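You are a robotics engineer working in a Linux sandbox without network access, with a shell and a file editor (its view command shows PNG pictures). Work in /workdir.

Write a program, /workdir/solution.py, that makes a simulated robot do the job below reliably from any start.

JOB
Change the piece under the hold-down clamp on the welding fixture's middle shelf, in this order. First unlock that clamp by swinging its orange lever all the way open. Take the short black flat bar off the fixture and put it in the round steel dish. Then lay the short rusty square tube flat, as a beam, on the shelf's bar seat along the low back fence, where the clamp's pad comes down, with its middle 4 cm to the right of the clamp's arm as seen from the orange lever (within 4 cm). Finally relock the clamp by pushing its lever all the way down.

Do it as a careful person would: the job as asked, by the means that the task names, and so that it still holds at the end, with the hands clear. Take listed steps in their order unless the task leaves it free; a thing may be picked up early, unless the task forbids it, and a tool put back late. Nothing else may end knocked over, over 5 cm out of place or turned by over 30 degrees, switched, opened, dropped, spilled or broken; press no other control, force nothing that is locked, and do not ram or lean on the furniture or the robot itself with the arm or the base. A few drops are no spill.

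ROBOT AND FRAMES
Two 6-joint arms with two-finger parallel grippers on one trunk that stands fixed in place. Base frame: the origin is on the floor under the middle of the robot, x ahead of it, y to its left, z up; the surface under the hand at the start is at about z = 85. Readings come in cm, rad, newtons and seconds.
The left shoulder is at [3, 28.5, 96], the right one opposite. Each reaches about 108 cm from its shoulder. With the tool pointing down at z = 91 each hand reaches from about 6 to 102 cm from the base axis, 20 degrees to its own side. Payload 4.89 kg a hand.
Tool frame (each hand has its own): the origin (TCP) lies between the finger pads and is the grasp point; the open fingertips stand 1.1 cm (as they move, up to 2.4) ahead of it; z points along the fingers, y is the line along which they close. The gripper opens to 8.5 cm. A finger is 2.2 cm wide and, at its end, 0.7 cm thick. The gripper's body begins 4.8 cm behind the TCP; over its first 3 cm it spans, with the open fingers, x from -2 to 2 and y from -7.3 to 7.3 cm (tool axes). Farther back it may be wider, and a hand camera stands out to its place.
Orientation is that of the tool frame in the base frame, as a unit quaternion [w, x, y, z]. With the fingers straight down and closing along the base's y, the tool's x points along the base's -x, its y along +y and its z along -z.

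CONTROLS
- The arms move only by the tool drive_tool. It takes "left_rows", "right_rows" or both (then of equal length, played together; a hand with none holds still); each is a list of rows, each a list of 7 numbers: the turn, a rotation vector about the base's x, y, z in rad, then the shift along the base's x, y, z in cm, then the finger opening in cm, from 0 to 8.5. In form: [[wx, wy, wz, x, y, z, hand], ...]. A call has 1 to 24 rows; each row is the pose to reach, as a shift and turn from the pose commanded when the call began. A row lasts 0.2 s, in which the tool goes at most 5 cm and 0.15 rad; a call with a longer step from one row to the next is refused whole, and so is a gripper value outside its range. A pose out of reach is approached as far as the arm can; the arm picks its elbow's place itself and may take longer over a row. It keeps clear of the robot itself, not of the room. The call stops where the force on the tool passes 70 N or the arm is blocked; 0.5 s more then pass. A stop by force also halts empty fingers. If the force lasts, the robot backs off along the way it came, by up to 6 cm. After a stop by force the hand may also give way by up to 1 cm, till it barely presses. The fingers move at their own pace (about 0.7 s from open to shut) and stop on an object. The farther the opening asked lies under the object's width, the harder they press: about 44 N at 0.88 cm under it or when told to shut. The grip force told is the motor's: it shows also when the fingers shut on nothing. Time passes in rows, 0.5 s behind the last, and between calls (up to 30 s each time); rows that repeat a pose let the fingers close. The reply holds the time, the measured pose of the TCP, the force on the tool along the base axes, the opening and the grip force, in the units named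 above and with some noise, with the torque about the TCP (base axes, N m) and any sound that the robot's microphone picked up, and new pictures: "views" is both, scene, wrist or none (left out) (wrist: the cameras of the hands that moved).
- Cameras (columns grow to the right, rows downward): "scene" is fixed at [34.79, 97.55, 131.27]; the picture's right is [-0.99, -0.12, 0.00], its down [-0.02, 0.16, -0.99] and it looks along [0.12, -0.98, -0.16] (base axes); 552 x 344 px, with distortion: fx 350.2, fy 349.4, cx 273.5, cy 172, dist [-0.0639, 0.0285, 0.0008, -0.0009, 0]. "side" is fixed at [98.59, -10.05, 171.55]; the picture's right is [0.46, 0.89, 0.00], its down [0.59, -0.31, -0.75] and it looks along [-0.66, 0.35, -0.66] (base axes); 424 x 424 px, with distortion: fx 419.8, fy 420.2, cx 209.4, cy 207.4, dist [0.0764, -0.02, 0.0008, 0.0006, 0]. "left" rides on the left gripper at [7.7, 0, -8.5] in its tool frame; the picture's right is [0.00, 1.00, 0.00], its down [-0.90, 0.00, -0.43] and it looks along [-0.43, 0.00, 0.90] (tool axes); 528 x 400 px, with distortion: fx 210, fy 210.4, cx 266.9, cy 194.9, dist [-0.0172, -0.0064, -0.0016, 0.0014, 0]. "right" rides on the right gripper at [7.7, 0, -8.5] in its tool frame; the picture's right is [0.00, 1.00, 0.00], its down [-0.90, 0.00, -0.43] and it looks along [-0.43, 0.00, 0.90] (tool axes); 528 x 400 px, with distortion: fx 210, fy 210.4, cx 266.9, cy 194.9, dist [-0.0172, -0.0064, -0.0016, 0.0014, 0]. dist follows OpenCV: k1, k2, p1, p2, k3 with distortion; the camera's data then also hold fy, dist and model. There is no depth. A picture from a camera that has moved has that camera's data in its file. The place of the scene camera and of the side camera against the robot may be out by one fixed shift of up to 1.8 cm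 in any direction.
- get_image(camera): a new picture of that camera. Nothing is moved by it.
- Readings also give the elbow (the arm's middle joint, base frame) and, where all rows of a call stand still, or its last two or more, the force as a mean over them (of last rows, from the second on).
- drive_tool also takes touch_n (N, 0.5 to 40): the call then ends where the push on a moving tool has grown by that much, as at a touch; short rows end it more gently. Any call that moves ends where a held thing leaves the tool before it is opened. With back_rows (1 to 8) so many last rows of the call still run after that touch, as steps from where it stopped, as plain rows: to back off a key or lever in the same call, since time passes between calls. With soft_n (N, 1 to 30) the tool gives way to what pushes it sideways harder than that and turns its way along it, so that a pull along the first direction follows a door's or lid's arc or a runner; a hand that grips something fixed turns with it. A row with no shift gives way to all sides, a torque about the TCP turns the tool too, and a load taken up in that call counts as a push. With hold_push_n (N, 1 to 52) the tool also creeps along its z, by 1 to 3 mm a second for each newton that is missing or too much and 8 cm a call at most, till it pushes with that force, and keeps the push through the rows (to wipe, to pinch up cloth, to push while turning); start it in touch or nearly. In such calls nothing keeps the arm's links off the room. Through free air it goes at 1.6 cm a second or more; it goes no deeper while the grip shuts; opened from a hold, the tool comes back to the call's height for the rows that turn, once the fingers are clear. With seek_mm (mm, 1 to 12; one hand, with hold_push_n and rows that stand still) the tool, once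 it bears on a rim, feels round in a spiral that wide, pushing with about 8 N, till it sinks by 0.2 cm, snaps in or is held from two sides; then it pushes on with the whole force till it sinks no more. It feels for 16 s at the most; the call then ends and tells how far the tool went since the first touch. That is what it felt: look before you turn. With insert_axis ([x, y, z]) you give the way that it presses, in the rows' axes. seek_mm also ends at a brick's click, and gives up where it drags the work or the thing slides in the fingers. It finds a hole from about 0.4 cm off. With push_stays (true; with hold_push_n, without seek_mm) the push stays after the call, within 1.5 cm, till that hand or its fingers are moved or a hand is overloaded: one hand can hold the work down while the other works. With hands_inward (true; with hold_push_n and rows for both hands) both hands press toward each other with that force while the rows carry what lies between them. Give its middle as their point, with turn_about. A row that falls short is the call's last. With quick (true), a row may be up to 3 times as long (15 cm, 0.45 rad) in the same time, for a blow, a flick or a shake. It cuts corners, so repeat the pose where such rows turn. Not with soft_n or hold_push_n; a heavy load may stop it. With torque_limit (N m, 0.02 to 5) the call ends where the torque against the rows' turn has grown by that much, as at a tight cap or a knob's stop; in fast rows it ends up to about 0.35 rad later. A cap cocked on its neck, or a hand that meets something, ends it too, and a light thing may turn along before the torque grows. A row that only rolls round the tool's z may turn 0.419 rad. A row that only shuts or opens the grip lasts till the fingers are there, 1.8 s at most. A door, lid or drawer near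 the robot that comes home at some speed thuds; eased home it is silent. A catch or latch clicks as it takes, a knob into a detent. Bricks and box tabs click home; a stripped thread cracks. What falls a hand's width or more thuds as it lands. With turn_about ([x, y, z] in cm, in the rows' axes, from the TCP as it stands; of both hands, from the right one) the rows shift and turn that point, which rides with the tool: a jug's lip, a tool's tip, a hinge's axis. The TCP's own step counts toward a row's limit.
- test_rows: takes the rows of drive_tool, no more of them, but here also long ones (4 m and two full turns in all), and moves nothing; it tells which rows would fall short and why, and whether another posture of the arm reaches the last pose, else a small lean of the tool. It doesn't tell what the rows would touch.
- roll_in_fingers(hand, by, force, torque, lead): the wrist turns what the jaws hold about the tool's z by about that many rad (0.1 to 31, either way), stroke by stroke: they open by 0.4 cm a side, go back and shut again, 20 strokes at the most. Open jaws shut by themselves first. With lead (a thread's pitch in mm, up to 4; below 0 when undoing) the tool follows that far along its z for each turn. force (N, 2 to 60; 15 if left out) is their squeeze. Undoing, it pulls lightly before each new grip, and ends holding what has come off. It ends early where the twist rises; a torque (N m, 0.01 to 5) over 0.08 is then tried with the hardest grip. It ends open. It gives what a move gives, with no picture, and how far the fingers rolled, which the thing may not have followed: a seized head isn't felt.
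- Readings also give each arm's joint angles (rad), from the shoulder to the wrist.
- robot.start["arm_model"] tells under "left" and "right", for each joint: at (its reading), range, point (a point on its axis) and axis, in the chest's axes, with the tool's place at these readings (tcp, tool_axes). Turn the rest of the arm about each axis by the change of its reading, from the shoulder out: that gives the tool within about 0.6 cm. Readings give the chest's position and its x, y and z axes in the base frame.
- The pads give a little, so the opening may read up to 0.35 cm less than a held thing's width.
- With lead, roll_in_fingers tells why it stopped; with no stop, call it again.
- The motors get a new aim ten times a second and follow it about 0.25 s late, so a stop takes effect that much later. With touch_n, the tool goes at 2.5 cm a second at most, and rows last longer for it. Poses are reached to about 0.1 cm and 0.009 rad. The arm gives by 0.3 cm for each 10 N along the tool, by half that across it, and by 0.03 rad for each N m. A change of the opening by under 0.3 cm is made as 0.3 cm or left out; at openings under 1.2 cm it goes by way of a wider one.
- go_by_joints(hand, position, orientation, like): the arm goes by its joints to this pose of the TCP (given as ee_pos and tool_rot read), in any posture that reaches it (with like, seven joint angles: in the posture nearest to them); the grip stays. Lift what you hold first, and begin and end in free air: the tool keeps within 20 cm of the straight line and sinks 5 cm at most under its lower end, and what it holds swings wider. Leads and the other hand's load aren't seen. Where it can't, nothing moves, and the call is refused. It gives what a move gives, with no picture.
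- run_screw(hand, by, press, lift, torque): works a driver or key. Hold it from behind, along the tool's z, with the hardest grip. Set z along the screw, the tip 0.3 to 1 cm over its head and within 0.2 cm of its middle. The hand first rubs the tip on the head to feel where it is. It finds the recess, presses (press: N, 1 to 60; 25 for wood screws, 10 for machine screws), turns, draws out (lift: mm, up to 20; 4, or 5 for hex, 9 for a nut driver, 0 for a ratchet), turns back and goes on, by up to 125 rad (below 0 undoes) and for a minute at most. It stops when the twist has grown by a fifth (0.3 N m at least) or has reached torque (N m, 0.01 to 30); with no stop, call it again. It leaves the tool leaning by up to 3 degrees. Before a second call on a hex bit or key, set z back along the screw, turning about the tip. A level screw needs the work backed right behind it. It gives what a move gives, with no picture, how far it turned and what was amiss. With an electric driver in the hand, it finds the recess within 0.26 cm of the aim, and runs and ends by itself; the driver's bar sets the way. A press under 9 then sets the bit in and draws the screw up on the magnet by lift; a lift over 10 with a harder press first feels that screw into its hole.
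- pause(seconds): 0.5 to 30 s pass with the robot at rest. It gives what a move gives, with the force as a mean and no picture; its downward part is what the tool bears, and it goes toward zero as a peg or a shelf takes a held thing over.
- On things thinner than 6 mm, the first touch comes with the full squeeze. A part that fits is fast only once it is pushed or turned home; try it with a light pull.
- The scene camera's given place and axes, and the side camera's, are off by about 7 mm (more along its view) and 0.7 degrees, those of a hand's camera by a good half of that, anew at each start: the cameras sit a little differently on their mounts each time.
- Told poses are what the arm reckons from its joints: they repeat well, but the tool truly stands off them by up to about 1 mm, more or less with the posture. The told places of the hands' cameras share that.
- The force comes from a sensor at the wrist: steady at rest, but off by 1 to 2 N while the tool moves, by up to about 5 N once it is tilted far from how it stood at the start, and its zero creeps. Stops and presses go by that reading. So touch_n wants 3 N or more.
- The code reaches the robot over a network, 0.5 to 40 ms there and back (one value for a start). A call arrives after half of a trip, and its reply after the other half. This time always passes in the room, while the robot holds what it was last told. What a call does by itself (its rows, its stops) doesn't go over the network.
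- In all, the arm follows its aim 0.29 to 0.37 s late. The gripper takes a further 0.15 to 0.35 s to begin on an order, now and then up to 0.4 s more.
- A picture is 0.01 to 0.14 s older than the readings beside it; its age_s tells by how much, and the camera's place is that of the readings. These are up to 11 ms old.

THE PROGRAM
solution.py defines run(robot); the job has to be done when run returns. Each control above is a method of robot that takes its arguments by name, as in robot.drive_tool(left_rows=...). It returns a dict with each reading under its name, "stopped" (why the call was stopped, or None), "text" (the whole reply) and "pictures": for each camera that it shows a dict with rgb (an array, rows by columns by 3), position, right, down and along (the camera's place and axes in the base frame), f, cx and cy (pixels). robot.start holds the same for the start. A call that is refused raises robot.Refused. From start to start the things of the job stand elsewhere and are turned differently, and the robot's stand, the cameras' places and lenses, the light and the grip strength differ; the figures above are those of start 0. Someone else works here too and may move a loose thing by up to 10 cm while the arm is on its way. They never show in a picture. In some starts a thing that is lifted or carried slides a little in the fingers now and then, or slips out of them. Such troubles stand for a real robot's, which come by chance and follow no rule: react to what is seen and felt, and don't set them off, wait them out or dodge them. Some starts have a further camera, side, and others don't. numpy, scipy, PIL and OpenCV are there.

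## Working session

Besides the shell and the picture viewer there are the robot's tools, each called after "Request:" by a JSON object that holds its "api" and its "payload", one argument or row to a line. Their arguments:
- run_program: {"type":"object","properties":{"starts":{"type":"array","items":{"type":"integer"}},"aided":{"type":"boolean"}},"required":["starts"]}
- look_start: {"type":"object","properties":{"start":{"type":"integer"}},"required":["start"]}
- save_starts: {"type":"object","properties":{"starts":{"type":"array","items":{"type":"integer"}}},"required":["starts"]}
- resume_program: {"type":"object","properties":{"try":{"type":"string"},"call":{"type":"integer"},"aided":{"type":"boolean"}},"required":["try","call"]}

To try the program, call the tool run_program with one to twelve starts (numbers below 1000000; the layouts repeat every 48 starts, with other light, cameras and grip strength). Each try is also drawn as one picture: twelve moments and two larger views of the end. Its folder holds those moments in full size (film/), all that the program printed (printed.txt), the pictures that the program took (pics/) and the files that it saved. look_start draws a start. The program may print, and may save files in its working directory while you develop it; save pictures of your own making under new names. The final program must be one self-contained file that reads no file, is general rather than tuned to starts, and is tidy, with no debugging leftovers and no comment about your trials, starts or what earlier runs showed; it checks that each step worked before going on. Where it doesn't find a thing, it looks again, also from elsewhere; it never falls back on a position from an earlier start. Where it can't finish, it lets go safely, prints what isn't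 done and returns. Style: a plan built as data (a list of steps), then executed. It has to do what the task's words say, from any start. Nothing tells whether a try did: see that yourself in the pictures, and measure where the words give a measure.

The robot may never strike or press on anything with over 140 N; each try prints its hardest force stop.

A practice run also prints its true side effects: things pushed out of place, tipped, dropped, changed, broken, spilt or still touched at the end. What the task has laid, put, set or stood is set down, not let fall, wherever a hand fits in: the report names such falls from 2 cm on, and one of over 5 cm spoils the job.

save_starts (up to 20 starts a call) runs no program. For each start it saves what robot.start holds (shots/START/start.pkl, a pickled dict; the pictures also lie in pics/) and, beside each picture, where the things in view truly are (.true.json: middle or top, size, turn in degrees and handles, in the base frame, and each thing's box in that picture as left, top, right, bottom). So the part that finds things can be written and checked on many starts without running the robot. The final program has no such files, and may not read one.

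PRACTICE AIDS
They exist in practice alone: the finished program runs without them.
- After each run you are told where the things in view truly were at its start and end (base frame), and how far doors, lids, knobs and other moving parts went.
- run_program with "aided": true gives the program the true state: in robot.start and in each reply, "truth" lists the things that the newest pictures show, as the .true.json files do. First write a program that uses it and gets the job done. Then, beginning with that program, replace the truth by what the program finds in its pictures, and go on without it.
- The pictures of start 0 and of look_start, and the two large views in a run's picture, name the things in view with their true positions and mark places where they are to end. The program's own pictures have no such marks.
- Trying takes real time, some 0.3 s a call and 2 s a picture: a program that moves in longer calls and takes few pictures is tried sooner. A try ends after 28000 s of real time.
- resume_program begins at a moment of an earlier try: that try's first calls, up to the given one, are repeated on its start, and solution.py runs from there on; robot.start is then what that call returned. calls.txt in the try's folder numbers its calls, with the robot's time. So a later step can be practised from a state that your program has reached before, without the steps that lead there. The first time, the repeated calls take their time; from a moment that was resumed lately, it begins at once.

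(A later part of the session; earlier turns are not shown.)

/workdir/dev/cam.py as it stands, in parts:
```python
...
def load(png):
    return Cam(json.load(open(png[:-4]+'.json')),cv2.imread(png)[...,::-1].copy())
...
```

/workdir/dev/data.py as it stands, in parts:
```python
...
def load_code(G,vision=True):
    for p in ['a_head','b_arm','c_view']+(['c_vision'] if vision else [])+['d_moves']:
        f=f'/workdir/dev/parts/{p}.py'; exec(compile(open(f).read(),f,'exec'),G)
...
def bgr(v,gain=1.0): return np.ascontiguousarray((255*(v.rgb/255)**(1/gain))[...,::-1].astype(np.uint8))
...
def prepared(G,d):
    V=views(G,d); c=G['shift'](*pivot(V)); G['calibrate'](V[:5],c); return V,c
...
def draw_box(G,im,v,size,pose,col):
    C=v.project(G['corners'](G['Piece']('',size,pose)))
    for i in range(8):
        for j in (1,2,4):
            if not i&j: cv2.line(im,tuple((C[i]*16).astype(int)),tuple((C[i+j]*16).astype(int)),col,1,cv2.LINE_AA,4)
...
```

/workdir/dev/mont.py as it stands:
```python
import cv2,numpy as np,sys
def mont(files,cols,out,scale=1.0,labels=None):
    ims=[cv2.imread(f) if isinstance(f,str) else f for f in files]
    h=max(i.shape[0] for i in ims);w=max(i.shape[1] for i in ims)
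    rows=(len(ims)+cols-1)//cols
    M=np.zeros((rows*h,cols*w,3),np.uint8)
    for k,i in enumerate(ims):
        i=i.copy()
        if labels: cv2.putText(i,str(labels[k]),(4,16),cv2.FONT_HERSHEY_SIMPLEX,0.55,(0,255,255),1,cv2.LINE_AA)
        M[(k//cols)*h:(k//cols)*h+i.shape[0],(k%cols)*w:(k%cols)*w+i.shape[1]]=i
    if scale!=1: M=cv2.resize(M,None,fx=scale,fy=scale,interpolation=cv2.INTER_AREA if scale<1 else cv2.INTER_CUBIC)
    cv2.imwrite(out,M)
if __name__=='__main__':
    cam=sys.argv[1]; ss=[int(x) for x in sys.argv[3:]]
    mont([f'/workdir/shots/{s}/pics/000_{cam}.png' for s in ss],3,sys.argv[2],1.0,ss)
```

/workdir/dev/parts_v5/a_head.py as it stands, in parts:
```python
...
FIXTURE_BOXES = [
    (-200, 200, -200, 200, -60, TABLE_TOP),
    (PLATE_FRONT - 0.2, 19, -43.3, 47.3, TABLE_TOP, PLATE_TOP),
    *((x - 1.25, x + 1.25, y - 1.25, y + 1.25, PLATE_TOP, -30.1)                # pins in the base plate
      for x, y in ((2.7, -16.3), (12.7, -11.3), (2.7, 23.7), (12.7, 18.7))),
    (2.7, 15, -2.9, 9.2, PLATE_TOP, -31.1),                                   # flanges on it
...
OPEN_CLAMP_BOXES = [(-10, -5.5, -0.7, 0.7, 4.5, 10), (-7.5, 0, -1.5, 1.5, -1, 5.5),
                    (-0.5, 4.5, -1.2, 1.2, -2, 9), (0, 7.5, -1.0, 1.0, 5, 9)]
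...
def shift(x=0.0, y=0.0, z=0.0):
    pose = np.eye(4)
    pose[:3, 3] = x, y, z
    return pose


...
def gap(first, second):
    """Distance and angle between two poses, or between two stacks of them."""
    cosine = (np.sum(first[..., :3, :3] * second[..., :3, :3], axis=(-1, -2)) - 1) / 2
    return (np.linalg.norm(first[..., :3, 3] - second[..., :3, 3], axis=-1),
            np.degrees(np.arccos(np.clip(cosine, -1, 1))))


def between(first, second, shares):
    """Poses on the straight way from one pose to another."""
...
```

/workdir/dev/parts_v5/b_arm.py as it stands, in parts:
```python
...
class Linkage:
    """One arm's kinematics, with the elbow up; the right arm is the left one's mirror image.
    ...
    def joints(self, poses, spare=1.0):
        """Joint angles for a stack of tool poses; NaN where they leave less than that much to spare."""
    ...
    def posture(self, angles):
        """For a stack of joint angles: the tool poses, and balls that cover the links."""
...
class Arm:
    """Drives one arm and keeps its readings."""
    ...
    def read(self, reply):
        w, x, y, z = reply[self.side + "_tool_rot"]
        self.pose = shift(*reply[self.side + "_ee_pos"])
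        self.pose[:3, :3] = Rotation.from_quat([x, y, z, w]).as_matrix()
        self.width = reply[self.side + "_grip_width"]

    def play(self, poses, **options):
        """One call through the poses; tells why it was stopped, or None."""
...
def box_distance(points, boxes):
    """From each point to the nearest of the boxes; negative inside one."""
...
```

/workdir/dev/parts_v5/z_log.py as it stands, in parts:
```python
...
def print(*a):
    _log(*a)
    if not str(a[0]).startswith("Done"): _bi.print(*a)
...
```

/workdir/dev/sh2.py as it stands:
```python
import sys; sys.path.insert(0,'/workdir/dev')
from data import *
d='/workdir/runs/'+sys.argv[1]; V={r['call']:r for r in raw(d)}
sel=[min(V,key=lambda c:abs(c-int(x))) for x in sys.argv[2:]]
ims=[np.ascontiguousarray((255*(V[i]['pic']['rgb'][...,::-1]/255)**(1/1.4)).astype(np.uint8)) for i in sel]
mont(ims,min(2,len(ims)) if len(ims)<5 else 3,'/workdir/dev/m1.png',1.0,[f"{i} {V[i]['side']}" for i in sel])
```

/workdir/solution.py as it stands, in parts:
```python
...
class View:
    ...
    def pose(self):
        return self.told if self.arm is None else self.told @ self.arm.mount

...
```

```bash
cd /workdir && export OMP_NUM_THREADS=1 OPENBLAS_NUM_THREADS=1 && cat dev/data.py | head -60; cat > dev/t40.py <<'E'
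import sys,pickle; sys.path.insert(0,'/workdir/dev')
from data import *
G={}; load_code(G); globals().update(G)
np.set_printoptions(precision=2,suppress=True,linewidth=200)
st=pickle.load(open('/workdir/shots/0/start.pkl','rb'))
L=Linkage(st,'left')
v=pickle.load(open('/workdir/runs/031_start2016/view_212.pkl','rb'))
piv=np.array(v['known']['middle clamp lever']['pivot']); print(piv)
for p in ((2.41,-15.75,-3.06),(5.96,-14.09,-3.47),(4.97,-14.39,-3.9),(6.8,-13.8,-4)):
    T=v['tool'].copy(); T[:3,3]=piv+p
    a=L.joints(T[None],-np.inf); _,c,r=L.posture(a); c=c[0]-piv
    d=box_distance(c,FIXTURE_BOXES+OPEN_CLAMP_BOXES)-r
    print(p,a); 
    for i in np.argsort(d)[:4]: print('   ',i,c[i],r[i],d[i])
print(c[14:34])
E
python dev/t40.py
```

```text
import pickle,glob,sys,os,re,numpy as np,cv2
sys.path.insert(0,'/workdir/dev')
from mont import mont
np.set_printoptions(precision=2,suppress=True,linewidth=200)
def load_code(G,vision=True):
    for p in ['a_head','b_arm','c_view']+(['c_vision'] if vision else [])+['d_moves']:
        f=f'/workdir/dev/parts/{p}.py'; exec(compile(open(f).read(),f,'exec'),G)
def runs(pat='0'):
    return [d for d in sorted(glob.glob(f'/workdir/runs/{pat}*')) if glob.glob(d+'/view_*.pkl')]
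def raw(d): return [pickle.load(open(f,'rb')) for f in sorted(glob.glob(d+'/view_*.pkl'))]
class FakeArm:
    def __init__(s,side): s.side=side; s.mount=np.eye(4); s.table_tone=np.array([4.5,.06])
def views(G,d):
    arms={k:FakeArm(k) for k in ('left','right')}; out=[]
    for r in raw(d):
        a=arms[r['side']]; a.pose=r['tool']; a.width=r['opening']; a.load=r['load'] and G['Piece'](*r['load'])
        v=G['View'](r['pic'],a); v.r=r; v.truth=r['truth']; v.load=a.load; v.opening=a.width; out.append(v)
    return out
def bgr(v,gain=1.0): return np.ascontiguousarray((255*(v.rgb/255)**(1/gain))[...,::-1].astype(np.uint8))
def pivot(V):
    for v in V:
        if 'middle clamp lever' in v.r['known']: return np.array(v.r['known']['middle clamp lever']['pivot'])
def prepared(G,d):
    V=views(G,d); c=G['shift'](*pivot(V)); G['calibrate'](V[:5],c); return V,c
def true_pose(G,t): return G['shift'](*t['centre'])@G['turn']('z',t['yaw'])
def draw_box(G,im,v,size,pose,col):
    C=v.project(G['corners'](G['Piece']('',size,pose)))
    for i in range(8):
        for j in (1,2,4):
            if not i&j: cv2.line(im,tuple((C[i]*16).astype(int)),tuple((C[i+j]*16).astype(int)),col,1,cv2.LINE_AA,4)
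def perr(G,pose,t):
    T=true_pose(G,t); e=G['relative'](T,pose); return np.array([*e[:3,3],(G['heading'](e)+90)%180-90])
[ 54.9  18.8 119.1]
(2.41, -15.75, -3.06) [[0.79 0.61 1.64 3.81 2.77 1.58]]
    27 [ -8.91 -18.33 -15.18] 4.0 1.5671849250793457
    28 [ -9.41 -14.97 -12.97] 4.2 3.557273197174072
    26 [-10.71 -16.51 -13.12] 4.0 3.965937614440918
    29 [-11.51 -17.03 -12.97] 4.2 4.306816864013672
(5.96, -14.09, -3.47) [[0.73 0.63 1.62 3.81 2.71 1.58]]
    27 [ -5.84 -15.97 -15.59] 4.0 0.6057748794555664
    24 [-11.57 -10.89  -9.4 ] 4.0 2.6172523498535156
    28 [ -6.56 -12.66 -13.38] 4.2 2.741308498382568
    25 [ -9.66 -12.58 -11.46] 4.0 2.764120578765869
(4.97, -14.39, -3.9) [[0.74 0.63 1.64 3.83 2.72 1.58]]
    27 [ -6.73 -16.42 -16.06] 4.0 0.7566266059875488
    29 [ -9.36 -15.28 -13.81] 4.2 3.2532413482666014
    26 [ -8.59 -14.71 -13.96] 4.0 3.2729368209838867
    28 [ -7.38 -13.11 -13.81] 4.2 3.5023615837097166
(6.8, -13.8, -4) [[0.71 0.64 1.62 3.82 2.69 1.58]]
    27 [ -5.11 -15.53 -16.14] 4.0 0.7201085090637207
    24 [-10.89 -10.55  -9.89] 4.0 2.0380163192749023
    25 [ -8.96 -12.21 -11.98] 4.0 2.4624876976013184
    29 [ -7.79 -14.46 -13.91] 4.2 2.747555065155029
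[[-30.12   6.05  10.95]
 [-28.2    4.39   8.86]
 [-26.27   2.73   6.78]
 [-24.35   1.07   4.7 ]
 [-22.43  -0.59   2.61]
 [-20.5   -2.25   0.53]
 [-18.58  -3.91  -1.56]
 [-16.66  -5.57  -3.64]
 [-14.73  -7.23  -5.72]
 [-12.81  -8.89  -7.81]
 [-10.89 -10.55  -9.89]
 [ -8.96 -12.21 -11.98]
 [ -7.04 -13.87 -14.06]
 [ -5.11 -15.53 -16.14]
 [ -5.87 -12.24 -13.91]
 [ -7.79 -14.46 -13.91]
 [ -9.71 -16.69 -13.91]
 [-11.64 -18.91 -13.91]
 [-13.56 -21.14 -13.91]
 [-15.48 -23.37 -13.91]]
```

```bash
cd /workdir && export OMP_NUM_THREADS=1 OPENBLAS_NUM_THREADS=1 && grep -B6 -A2 -m2 "blocked" runs/012_start3/log.txt | cut -c1-220; cat > dev/t41.py <<'E'
import sys,pickle; sys.path.insert(0,'/workdir/dev')
from data import *
G={}; load_code(G); globals().update(G)
st=pickle.load(open('/workdir/shots/0/start.pkl','rb'))
L=Linkage(st,'left'); print(L.upper,L.fore,L.offset,L.link,L.tool)
piv=np.array([54.9,18.8,119.1])
for c in (188,190,212,221,230):
    v=pickle.load(open(f'/workdir/runs/031_start2016/view_{c}.pkl','rb')); print(c,v['tool'][:3,3]-piv, v['tool'][:3,0], v['tool'][:3,2])
E
python dev/t41.py; python dev/sh2.py 031_start2016 49 54 13 15
```

```text
    true square tube (array([10.5, -6.2, -5.5]), -90.0, 90)
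    SLIDE square tube [10.5  -6.2  -5.55] right grip [ 6.6  -0.    1.18] z [-0.45  0.   -0.89] spot [10.48 -4.15 -5.55]
    travel [134] left at [-60.93  32.15  14.9 ] err [-0.03 -0.05  0.  ] F [-0.1  1.1  0.3] w 8.52 z [-0.01  0.   -1.  ] clk 372.0
    travel [137] right at [  3.81 -15.78  -5.55] err [-0.01  0.02  0.  ] F [-5.9  6.8 -0.5] w 4.76 z [ 0.89  0.45 -0.  ] clk 382.9
    feel False [138] right at [  9.32 -12.81  -5.55] err [-0.   -0.01  0.  ] F [-6.06  7.04 -0.09] w 4.76
    fingers 0.0 [140] right at [  9.31 -12.82  -5.53] err [-0.01 -0.02  0.02] F [-6.22  6.8   0.73] w 2.52 ff 28.6
      [141] stop: stopped in row 5 (right hand): the arm was blocked (forearm on something outside) [] F [-7.8, 5.5, 0.1]
    feel True [141] right at [  9.32 -12.65  -5.55] err [0. 0. 0.] F [-7.8  5.5  0.1] w 2.52
    fingers 4.7 [143] right at [  9.32 -12.67  -5.51] err [0. 0. 0.] F [-6.46  6.35 -0.46] w 4.68 ff 0.1
--
    true square tube (array([10.5, -6. , -5.5]), -90.0, 90)
    SLIDE square tube [10.5  -6.   -5.55] right grip [ 6.6  -0.    1.18] z [-0.45  0.   -0.89] spot [10.48 -4.15 -5.55]
    travel [153] left at [-60.85  32.23  14.89] err [ 0.05  0.03 -0.01] F [-0.4  0.   0.3] w 8.52 z [-0.  0. -1.] clk 441.6
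    travel [156] right at [  3.77 -15.61  -5.56] err [-0.05 -0.01 -0.01] F [-5.9  6.5 -0.1] w 4.68 z [ 0.89  0.45 -0.  ] clk 452.4
    feel False [157] right at [  9.29 -12.62  -5.55] err [-0.03 -0.02  0.  ] F [-6.    6.52 -0.18] w 4.68
    fingers 0.0 [159] right at [  9.29 -12.63  -5.53] err [-0.03 -0.03  0.02] F [-6.03  6.15  0.16] w 2.52 ff 28.2
      [160] stop: stopped in row 5 (right hand): the arm was blocked (forearm on something outside) [] F [-6.2, 5.8, -0.4]
    feel True [160] right at [  9.31 -12.58  -5.55] err [0. 0. 0.] F [-6.2  5.8 -0.4] w 2.52
    fingers 4.7 [162] right at [  9.3  -12.59  -5.51] err [0. 0. 0.] F [-6.01  6.29 -0.56] w 4.68 ff 0.1
42.500400916484786 39.1934570061752 13.401739999999997 10.002261 24.205867999999995
188 [-27.63   4.14  -3.71] [-0.68  0.71 -0.18] [ 0.26  0.   -0.97]
190 [-20.15 -14.12  -2.07] [-1.   -0.01  0.  ] [-0. -0. -1.]
212 [  2.42 -15.77  -3.06] [ 0.4  -0.92 -0.  ] [ 0.92  0.4  -0.  ]
221 [  2.42 -15.78  -3.01] [ 0.38 -0.92  0.  ] [0.92 0.38 0.  ]
230 [  2.38 -15.84  -3.04] [ 0.37 -0.93 -0.  ] [ 0.93  0.37 -0.  ]
```

View /workdir/dev/m1.png

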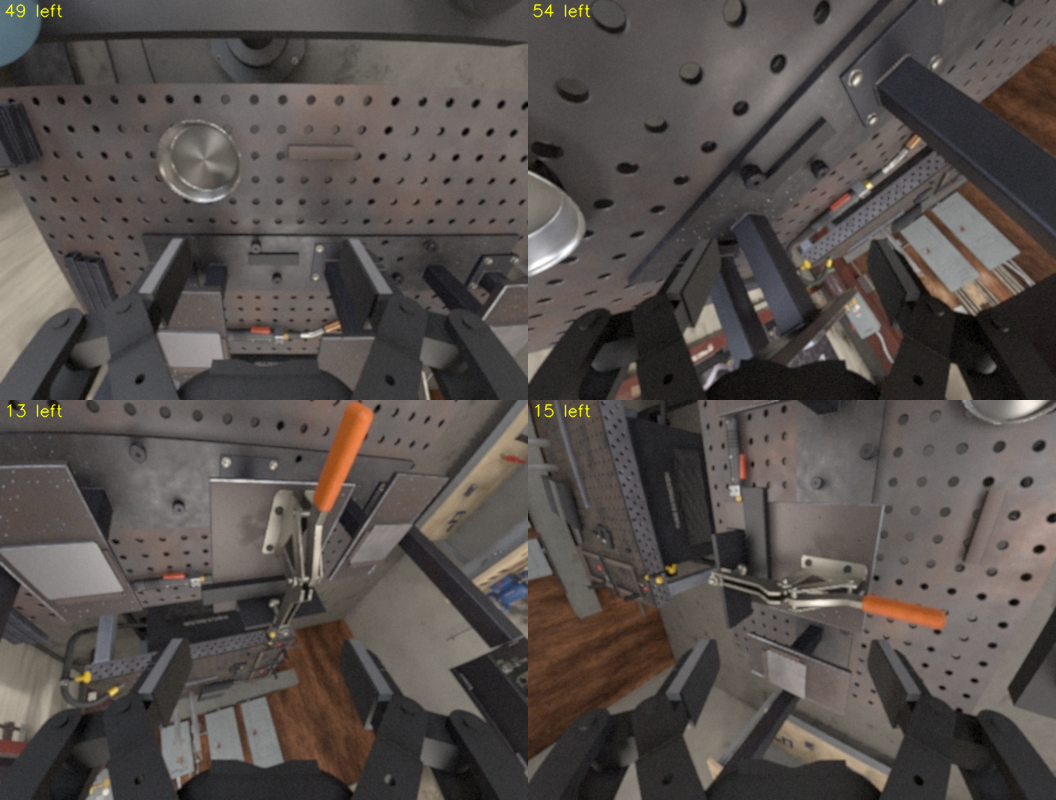

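```bash
cd /workdir && export OMP_NUM_THREADS=1 OPENBLAS_NUM_THREADS=1 && cat > dev/t42.py <<'E'
import sys,pickle; sys.path.insert(0,'/workdir/dev')
from data import *
G={}; load_code(G); globals().update(G)
V,c=prepared(G,'/workdir/runs/031_start2016'); ims=[]; lab=[]
for v in V:
    if v.r['call'] in (13,11,51,212,15,198):
        im=cv2.resize(bgr(v,1.6),None,fx=1,fy=1)
        for b in FIXTURE_BOXES:
            b=np.reshape(b,(3,2)).astype(float)
            if b[2,1]==-14:
                draw_box(G,im,v,np.ptp(b,axis=1),c@shift(*b.mean(axis=1)),(0,255,0))
        ims.append(im); lab.append(str(v.r['call']))
mont(ims,3,'/workdir/dev/m1.png',1.0,lab)
E
python dev/t42.py
```

```text
(no output)
```

View /workdir/dev/m1.png

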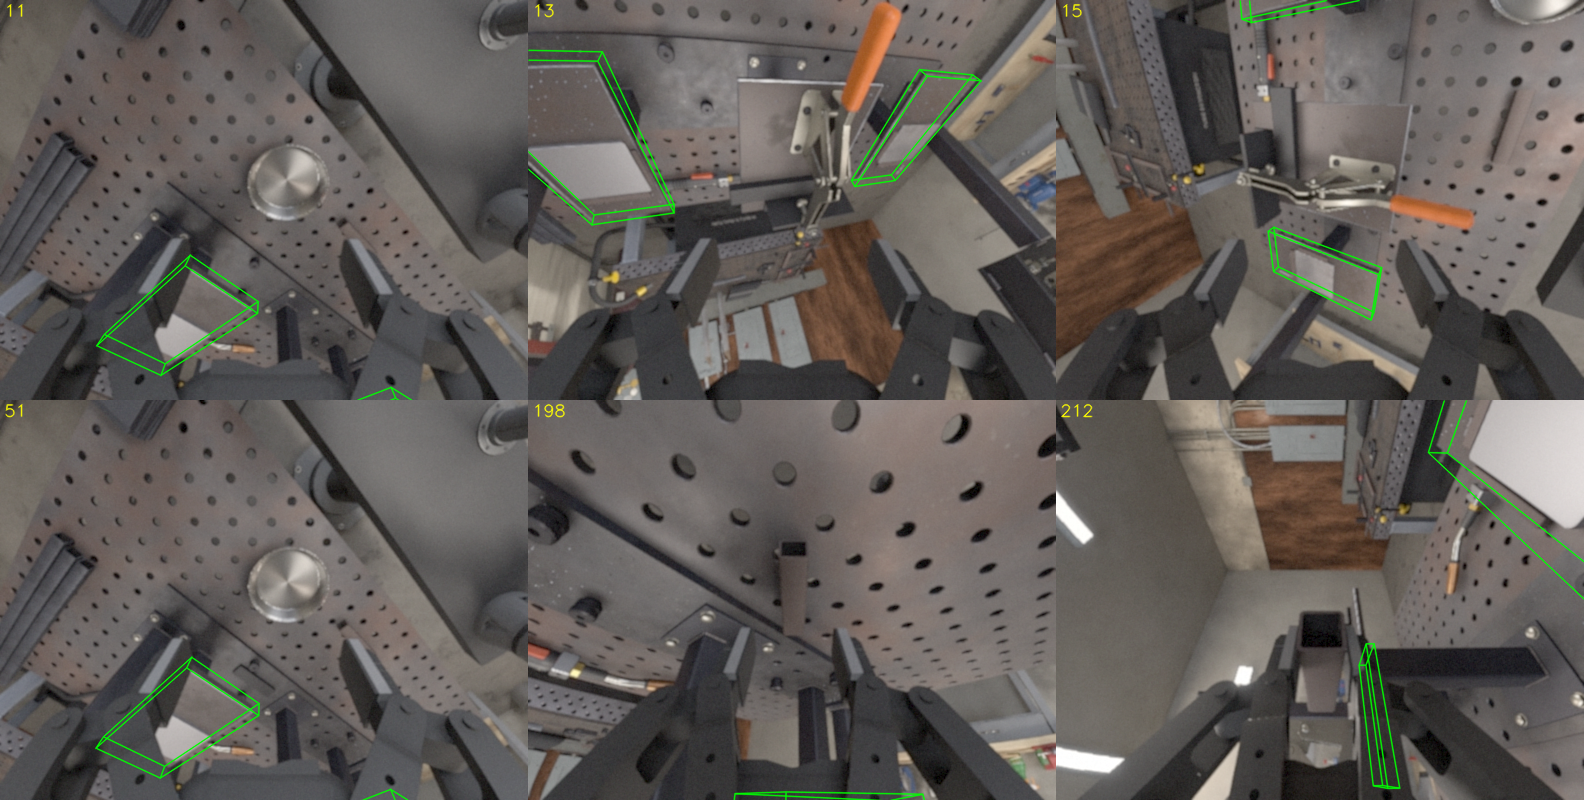

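```bash
cd /workdir && export OMP_NUM_THREADS=1 OPENBLAS_NUM_THREADS=1 && cat > dev/t41.py <<'E'
import sys,pickle; sys.path.insert(0,'/workdir/dev')
from data import *
G={}; load_code(G); globals().update(G)
def case(side,piv,p,R,start):
    st=pickle.load(open(f'/workdir/shots/{start}/start.pkl','rb')); L=Linkage(st,side)
    T=np.eye(4); T[:3,:3]=R; T[:3,3]=np.add(piv,p)
    a=L.joints(T[None],-np.inf)
    if np.isnan(a).any(): return
    _,c,r=L.posture(a); c=c[0]-piv
    along=c[27]-c[14]; along/=np.linalg.norm(along); inw=c[33]-c[28]; inw/=np.linalg.norm(inw); end=c[28]+1.3*inw; F=np.array([along,inw,np.cross(along,inw)])
    print(side,p,a[0],'end',end)
    for name,b in (('side',(-3.3,22,-32.6,-20.4,-15.4,-14.7)),('mid',(-5.55,15,-8.15,6.6,-7.6,-6.8))):
        P=np.array(list(itertools.product(*(np.linspace(*s,n) for s,n in zip(np.reshape(b,(3,2)),(100,50,3))))))
        d=cdist(P,c)-r; i,j=np.unravel_index(d.argmin(),d.shape); print('   ',name,'ball',j,'free %.2f'%d.min(),'pt',P[i],'in forearm frame',F@(P[i]-end))
piv=np.array([54.9,18.8,119.1])
for c,p in ((212,(5.96,-14.09,-3.47)),(221,(4.97,-14.39,-3.9)),(230,(5,-14.27,-4.02))):
    case('left',piv,p,pickle.load(open(f'/workdir/runs/031_start2016/view_{c}.pkl','rb'))['tool'][:3,:3],0)
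for s in (1,-1):
    z=np.array([.892,.452,0]); x=s*np.array([.452,-.892,0]); case('right',np.array([84.9,18.8,119.1]),(9.32,-12.65,-5.55),np.array([x,np.cross(z,x),z]).T,3)
E
python dev/t41.py; grep -n "pivot" -m1 shots/3/pics/*scene.true.json | cut -c1-100; python - <<'E'
import json,glob
for s in (0,3):
  for f in glob.glob(f'/workdir/shots/{s}/**/*.true.json',recursive=True):
    d=json.load(open(f)); d=d if isinstance(d,list) else d.get('things',d)
    for t in d:
        if isinstance(t,dict) and t.get('name')=='middle clamp lever': print(s,t['pivot'])
E
```

```text
left (5.96, -14.09, -3.47) [0.73 0.63 1.62 3.81 2.71 1.58] end [ -7.42 -13.63 -13.38]
    side ball 27 free 1.11 pt [ -3.3 -20.4 -15.4] in forearm frame [ 7.16  2.33 -3.19]
    mid ball 24 free 2.85 pt [-5.55 -8.15 -7.6 ] in forearm frame [-5.37 -5.34 -3.09]
left (4.97, -14.39, -3.9) [0.74 0.63 1.64 3.84 2.7  1.57] end [ -8.32 -13.82 -13.94]
    side ball 27 free 1.56 pt [ -3.3 -20.4 -15.4] in forearm frame [ 7.17  1.48 -4.12]
    mid ball 24 free 3.76 pt [-5.55 -8.15 -7.6 ] in forearm frame [-5.44 -6.06 -3.71]
left (5, -14.27, -4.02) [0.74 0.62 1.66 3.84 2.69 1.57] end [ -8.5  -13.35 -13.96]
    side ball 27 free 2.06 pt [ -3.3 -20.4 -15.4] in forearm frame [ 7.46  1.74 -4.49]
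    mid ball 28 free 3.72 pt [-5.55 -8.15 -7.6 ] in forearm frame [-5.12 -5.83 -4.  ]
right (9.32, -12.65, -5.55) [ 0.33  1.1   0.78  3.45  1.43 -1.57] end [ -7.89 -36.25 -15.55]
    side ball 27 free -1.21 pt [ -3.3 -32.6 -15.4] in forearm frame [5.22 1.95 1.83]
    mid ball 43 free 7.69 pt [-5.13 -8.15 -6.8 ] in forearm frame [ 8.57 25.66 11.92]
right (9.32, -12.65, -5.55) [0.33 1.1  0.78 3.45 1.43 1.57] end [ -7.89 -36.25 -15.55]
    side ball 27 free -1.21 pt [ -3.3 -32.6 -15.4] in forearm frame [5.22 1.95 1.83]
    mid ball 43 free 7.69 pt [-5.13 -8.15 -6.8 ] in forearm frame [ 8.57 25.66 11.92]
1:{"time_s": 0.0, "things": [{"name": "middle clamp lever", "centre": [77.8, 13.8, 116.8], "handles"
0 [54.9, 18.8, 119.1]
0 [54.9, 18.8, 119.1]
0 [54.9, 18.8, 119.1]
0 [54.9, 18.8, 119.1]
3 [84.9, 13.8, 119.1]
3 [84.9, 13.8, 119.1]
3 [84.9, 13.8, 119.1]
3 [84.9, 13.8, 119.1]
```

```bash
cd /workdir && export OMP_NUM_THREADS=1 OPENBLAS_NUM_THREADS=1 && sed -i 's/np.array(\[84.9,18.8,119.1\])/np.array([84.9,13.8,119.1])/' dev/t41.py && cat >> dev/t41.py <<'E'
print('--- along the meant way')
R=pickle.load(open(f'/workdir/runs/031_start2016/view_212.pkl','rb'))['tool'][:3,:3]
for s in (0,.2,.4,.6,.8,1): case('left',piv,np.add((2.41,-15.75,-3.06),s*np.array([5.8,3.5,-.5])).round(2),R,0)
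print('--- 012 approach')
z=np.array([.892,.452,0]); x=np.array([.452,-.892,0]); case('right',np.array([84.9,13.8,119.1]),(3.81,-15.78,-5.55),np.array([x,np.cross(z,x),z]).T,3)
E
python dev/t41.py | grep -v mid
```

```text
left (5.96, -14.09, -3.47) [0.73 0.63 1.62 3.81 2.71 1.58] end [ -7.42 -13.63 -13.38]
    side ball 27 free 1.11 pt [ -3.3 -20.4 -15.4] in forearm frame [ 7.16  2.33 -3.19]
left (4.97, -14.39, -3.9) [0.74 0.63 1.64 3.84 2.7  1.57] end [ -8.32 -13.82 -13.94]
    side ball 27 free 1.56 pt [ -3.3 -20.4 -15.4] in forearm frame [ 7.17  1.48 -4.12]
left (5, -14.27, -4.02) [0.74 0.62 1.66 3.84 2.69 1.57] end [ -8.5  -13.35 -13.96]
    side ball 27 free 2.06 pt [ -3.3 -20.4 -15.4] in forearm frame [ 7.46  1.74 -4.49]
right (9.32, -12.65, -5.55) [ 0.27  1.03  0.92  3.52  1.37 -1.57] end [ -8.72 -36.51 -15.55]
    side ball 27 free -0.30 pt [ -3.3 -32.6 -15.4] in forearm frame [5.76 2.33 2.45]
right (9.32, -12.65, -5.55) [0.27 1.03 0.92 3.52 1.37 1.57] end [ -8.72 -36.51 -15.55]
    side ball 27 free -0.30 pt [ -3.3 -32.6 -15.4] in forearm frame [5.76 2.33 2.45]
--- along the meant way
left [  2.41 -15.75  -3.06] [0.79 0.61 1.64 3.81 2.77 1.58] end [-10.34 -15.88 -12.97]
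    side ball 27 free 1.98 pt [ -3.3  -20.4  -15.05] in forearm frame [ 7.66 -1.84 -3.51]
left [  3.57 -15.05  -3.16] [0.77 0.61 1.64 3.81 2.75 1.58] end [ -9.4  -14.96 -13.07]
    side ball 27 free 1.53 pt [ -3.3 -20.4 -15.4] in forearm frame [ 7.81 -0.33 -3.33]
left [  4.73 -14.35  -3.26] [0.74 0.62 1.64 3.81 2.72 1.58] end [ -8.47 -14.05 -13.17]
    side ball 27 free 1.39 pt [ -3.3 -20.4 -15.4] in forearm frame [ 7.7   1.17 -3.38]
left [  5.89 -13.65  -3.36] [0.72 0.62 1.64 3.82 2.7  1.58] end [ -7.54 -13.15 -13.27]
    side ball 27 free 1.59 pt [ -3.3 -20.4 -15.4] in forearm frame [ 7.53  2.65 -3.39]
left [  7.05 -12.95  -3.46] [0.7  0.62 1.63 3.82 2.68 1.58] end [ -6.62 -12.25 -13.37]
    side ball 27 free 2.10 pt [ -3.3 -20.4 -15.4] in forearm frame [ 7.32  4.12 -3.34]
left [  8.21 -12.25  -3.56] [0.67 0.63 1.63 3.82 2.65 1.58] end [ -5.7  -11.35 -13.47]
    side ball 27 free 2.83 pt [ -3.3 -20.4 -15.4] in forearm frame [ 7.05  5.57 -3.25]
--- 012 approach
right (3.81, -15.78, -5.55) [ 0.24  0.87  1.23  3.67  1.35 -1.57] end [-14.53 -39.72 -15.55]
    side ball 27 free 6.37 pt [ -3.3 -32.6 -15.4] in forearm frame [10.81  4.18  6.51]
```

```bash
cd /workdir && export OMP_NUM_THREADS=1 OPENBLAS_NUM_THREADS=1 && python dev/t41.py | sed -n '/along the meant/,/012/p' | grep -v side; ls runs/031_start2016/film; grep -E "\[21[3-6]\]" runs/031_start2016/log.txt | cut -c1-200
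```

```text
--- along the meant way
left [  2.41 -15.75  -3.06] [0.79 0.61 1.64 3.81 2.77 1.58] end [-10.34 -15.88 -12.97]
    mid ball 28 free 5.30 pt [-5.55 -8.15 -7.6 ] in forearm frame [-5.04 -8.84 -2.83]
left [  3.57 -15.05  -3.16] [0.77 0.61 1.64 3.81 2.75 1.58] end [ -9.4  -14.96 -13.07]
    mid ball 28 free 4.35 pt [-5.55 -8.15 -7.6 ] in forearm frame [-4.97 -7.58 -3.01]
left [  4.73 -14.35  -3.26] [0.74 0.62 1.64 3.81 2.72 1.58] end [ -8.47 -14.05 -13.17]
    mid ball 28 free 3.52 pt [-5.55 -8.15 -7.6 ] in forearm frame [-4.95 -6.32 -3.15]
left [  5.89 -13.65  -3.36] [0.72 0.62 1.64 3.82 2.7  1.58] end [ -7.54 -13.15 -13.27]
    mid ball 24 free 2.76 pt [-5.55 -8.15 -7.6 ] in forearm frame [-4.97 -5.07 -3.26]
left [  7.05 -12.95  -3.46] [0.7  0.62 1.63 3.82 2.68 1.58] end [ -6.62 -12.25 -13.37]
    mid ball 24 free 1.76 pt [-5.55 -8.15 -7.6 ] in forearm frame [-5.05 -3.83 -3.32]
left [  8.21 -12.25  -3.56] [0.67 0.63 1.63 3.82 2.65 1.58] end [ -5.7  -11.35 -13.47]
    mid ball 24 free 0.84 pt [-5.55 -8.15 -7.6 ] in forearm frame [-5.17 -2.59 -3.36]
--- 012 approach
00_0s.png
01_22s.png
02_62s.png
03_97s.png
04_138s.png
05_175s.png
06_231s.png
07_294s.png
08_374s.png
09_530s.png
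10_658s.png
11_801s.png
    feel False [213] left at [  2.42 -15.76  -3.01] err [0.02 0.   0.04] F [ 1.83 -0.56  1.86] w 2.52
      [214] stop: stopped in row 12 (left hand): the arm was blocked (forearm on something outside) [] F [0.2, -1.2, 1.6] at [  5.96 -14.09  -3.47]
    feel True [214] left at [  5.96 -14.09  -3.47] err [0. 0. 0.] F [ 0.2 -1.2  1.6] w 2.52
    feel False [216] left at [  2.46 -15.71  -3.16] err [ 0.06  0.05 -0.11] F [ 2.3  -0.29  1.45] w 2.52
```

```bash
cd /workdir && cat dev/parts/a_head.py dev/parts/b_arm.py > solution.py && cat >> solution.py <<'E'

def run(robot):
    np.set_printoptions(precision=2, suppress=True, linewidth=200)
    import pickle
    arm = Arm.__new__(Arm); arm.robot, arm.side = robot, "left"; arm.read(robot.start); arm.aim, arm.opening = arm.pose, 0.0
    piv = np.array([54.9, 18.8, 119.1]); home = arm.pose; out = []
    for first, d in (((0,0,0), (5.8, 3.5, -0.5)), ((0,0,0), (6, 0, 0)), ((0,0,0), (0, -5, 0)), ((0,2,0), (3, 8, 0)), ((0, 2, 0), (7, 0, 0))):
        arm.play(between(arm.aim, shift(*first) @ home, np.linspace(0.1, 1, 10)))
        d = np.array(d, float); n = int(np.linalg.norm(d) / 0.4)
        for k in range(1, n + 1):
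            aim = shift(*np.add(first, d * k / n)) @ home
            st = arm.play([aim] * 3); e = gap(arm.pose, aim)
            if st or e[0] > 0.22: break
        print(first, d, k, n, "at", arm.pose[:3, 3] - piv, "aim", aim[:3, 3] - piv, np.array(e), st)
        out.append((arm.pose, aim))
        arm.play(between(arm.aim, shift(*first) @ home, np.linspace(0.1, 1, 10)))
    pickle.dump(out, open("probe.pkl", "wb"))
E
```

```text
(no output)
```

Request:
{"api": "resume_program", "payload": {
  "try": "031_start2016",
  "call": 213
}}

```text
start 2016: the program ran to its end; ended at 702 s after 67 calls; force stops 0; side effects: scrap end is still touched; scrap end was dropped, not set down; flat bar was dropped, not set down; picture: runs/032_start2016/film.png
truly, at the start (base frame, cm): middle clamp lever middle [47.8, 18.8, 116.8], turned to -0.0 degrees (shut 0.0, open 58.0); flat bar middle [64.0, 15.0, 112.9], turned -90.0 degrees; steel parts dish middle [38.0, -7.2, 87.1], turned -80.0 degrees; rusty tube end middle [36.3, 14.8, 86.3], turned -91.0 degrees; crossbar seat top [65.4, 20.1, 112.3], turned -90.0 degrees; right clamp bar middle [61.3, -11.0, 138.7], turned to 0.0 degrees (shut -1.0, open 82.0); right push clamp lever middle [64.7, -18.6, 133.5], turned to 0.0 degrees (shut 0.0, open 98.0); right clamp lever middle [62.9, -24.5, 138.7], turned to -0.0 degrees (shut 0.0, open 58.0); middle clamp bar middle [61.4, 18.8, 118.2], turned to -0.0 degrees (shut -1.0, open 82.0); left clamp bar middle [61.3, 51.2, 138.1], turned to 0.0 degrees (shut -1.0, open 82.0); foot plate middle [65.9, -7.6, 104.8], turned -90.0 degrees; left push clamp lever middle [62.1, 53.6, 133.6], turned to 98.0 degrees (shut 0.0, open 98.0)
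truly, at the end (base frame, cm): middle clamp lever middle [49.1, 18.8, 123.8], turned to 57.3 degrees (shut 0.0, open 58.0); flat bar middle [38.1, -7.2, 87.4], turned 120.0 degrees; steel parts dish middle [38.0, -7.2, 87.1], turned -80.0 degrees; rusty tube end middle [58.9, 10.0, 116.1], turned 90.0 degrees; crossbar seat top [65.4, 20.1, 112.3], turned -90.0 degrees; middle clamp bar middle [57.3, 18.8, 122.4], turned to 77.7 degrees (shut -1.0, open 82.0); foot plate middle [65.9, -7.6, 104.8], turned -90.0 degrees; welding fixture middle [63.7, 19.8, 115.6], turned -90.0 degrees; right clamp bar middle [61.3, -11.0, 138.7], turned to -0.0 degrees (shut -1.0, open 82.0); knurled table bolt middle [57.5, 2.5, 86.2], turned -90.0 degrees; right push clamp lever middle [64.7, -18.6, 133.5], turned to 0.0 degrees (shut 0.0, open 98.0); knurled table bolt middle [67.5, 7.5, 86.2], turned -90.0 degrees; right clamp lever middle [62.9, -24.5, 138.7], turned to 0.0 degrees (shut 0.0, open 58.0); foot plate middle [32.4, -45.0, 91.3], turned -90.0 degrees; torch trigger middle [89.2, 3.5, 86.8], slid to -0.0 (shut 0.0, open 0.5); foot plate middle [33.3, -45.2, 90.7], turned -90.0 degrees
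truly, parts that move: middle clamp lever turns from 0 (shut) to 58 (open) degrees: -0 at the start, -0 to 58 on the way, 57.3 at the end; right clamp bar turns from -1 (shut) to 82 (open) degrees: 0 at the start, 0 to 0 on the way, -0 at the end; right push clamp lever turns from 0 (shut) to 98 (open) degrees: 0 at the start, 0 to 0 on the way, 0 at the end; right clamp lever turns from 0 (shut) to 58 (open) degrees: -0 at the start, -0 to -0 on the way, 0 at the end; middle clamp bar turns from -1 (shut) to 82 (open) degrees: -0 at the start, -0 to 79.8 on the way, 77.7 at the end; left clamp bar turns from -1 (shut) to 82 (open) degrees: 0 at the start, 0 to 0 on the way, -0 at the end; left push clamp lever turns from 0 (shut) to 98 (open) degrees: 98 at the start, 98 to 98 on the way, 98 at the end; left push clamp plunger slides from -1 (shut) to 14 (open) mm: 12.1 at the start, 12.1 to 12.1 on the way, 12.1 at the end
(0, 0, 0) [ 5.8  3.5 -0.5] 10 16 at [  5.8  -13.83  -3.35] aim [  6.05 -13.58  -3.36] [0.36 0.28] None
(0, 0, 0) [6. 0. 0.] 11 15 at [  6.58 -15.88  -3.  ] aim [  6.83 -15.77  -3.05] [0.28 0.16] None
(0, 0, 0) [ 0. -5.  0.] 12 12 at [  2.4  -20.91  -3.08] aim [  2.43 -20.77  -3.05] [0.15 0.  ] None
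(0, 2, 0) [3. 8. 0.] 15 21 at [ 4.43 -8.47 -3.07] aim [ 4.57 -8.06 -3.05] [0.44 0.52] None
(0, 2, 0) [7. 0. 0.] 9 17 at [  5.74 -13.97  -3.07] aim [  6.14 -13.77  -3.05] [0.44 0.55] None
```

```bash
cd /workdir && export OMP_NUM_THREADS=1 OPENBLAS_NUM_THREADS=1 && python - <<'E'
import re
s=open('/workdir/dev/t41.py').read().split("piv=np.array([54.9,18.8,119.1])")[0]
exec(s)
piv=np.array([54.9,18.8,119.1])
for pose,aim in pickle.load(open('/workdir/runs/032_start2016/probe.pkl','rb')):
    case('left',piv,(pose[:3,3]-piv).round(2),pose[:3,:3],0)
E
```

```text
left [  5.8  -13.83  -3.35] [0.72 0.62 1.64 3.82 2.69 1.57] end [ -7.73 -13.06 -13.29]
    side ball 27 free 1.77 pt [ -3.3 -20.4 -15.4] in forearm frame [ 7.66  2.59 -3.55]
    mid ball 28 free 2.84 pt [-5.55 -8.15 -7.6 ] in forearm frame [-4.85 -5.12 -3.38]
left [  6.58 -15.88  -3.  ] [0.74 0.65 1.56 3.78 2.71 1.58] end [ -6.76 -15.3  -12.93]
    side ball 27 free -0.74 pt [ -3.3  -20.4  -15.05] in forearm frame [ 6.06  1.43 -1.91]
    mid ball 24 free 3.05 pt [-5.55 -8.15 -7.6 ] in forearm frame [-6.35 -6.1  -1.88]
left [  2.4  -20.91  -3.08] [0.85 0.69 1.49 3.74 2.82 1.59] end [ -9.92 -21.38 -12.96]
    side ball 27 free 1.25 pt [ -3.3  -24.13 -15.05] in forearm frame [ 6.47 -3.17 -1.99]
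    mid ball 23 free 8.72 pt [-5.55 -8.15 -7.6 ] in forearm frame [ -8.87 -12.    -0.31]
left [ 4.43 -8.47 -3.07] [0.66 0.51 1.81 3.88 2.63 1.59] end [ -9.79  -7.18 -12.88]
    side ball 27 free 8.11 pt [ -3.3 -20.4 -15.4] in forearm frame [11.38  6.46 -7.2 ]
    mid ball 28 free 2.10 pt [-5.55 -6.04 -7.6 ] in forearm frame [-1.67 -3.5  -5.67]
left [  5.74 -13.97  -3.07] [0.72 0.61 1.64 3.82 2.68 1.57] end [ -7.81 -13.11 -13.02]
    side ball 27 free 1.75 pt [ -3.3 -20.4 -15.4] in forearm frame [ 7.87  2.48 -3.33]
    mid ball 28 free 2.67 pt [-5.55 -8.15 -7.6 ] in forearm frame [-4.65 -5.21 -3.21]
```

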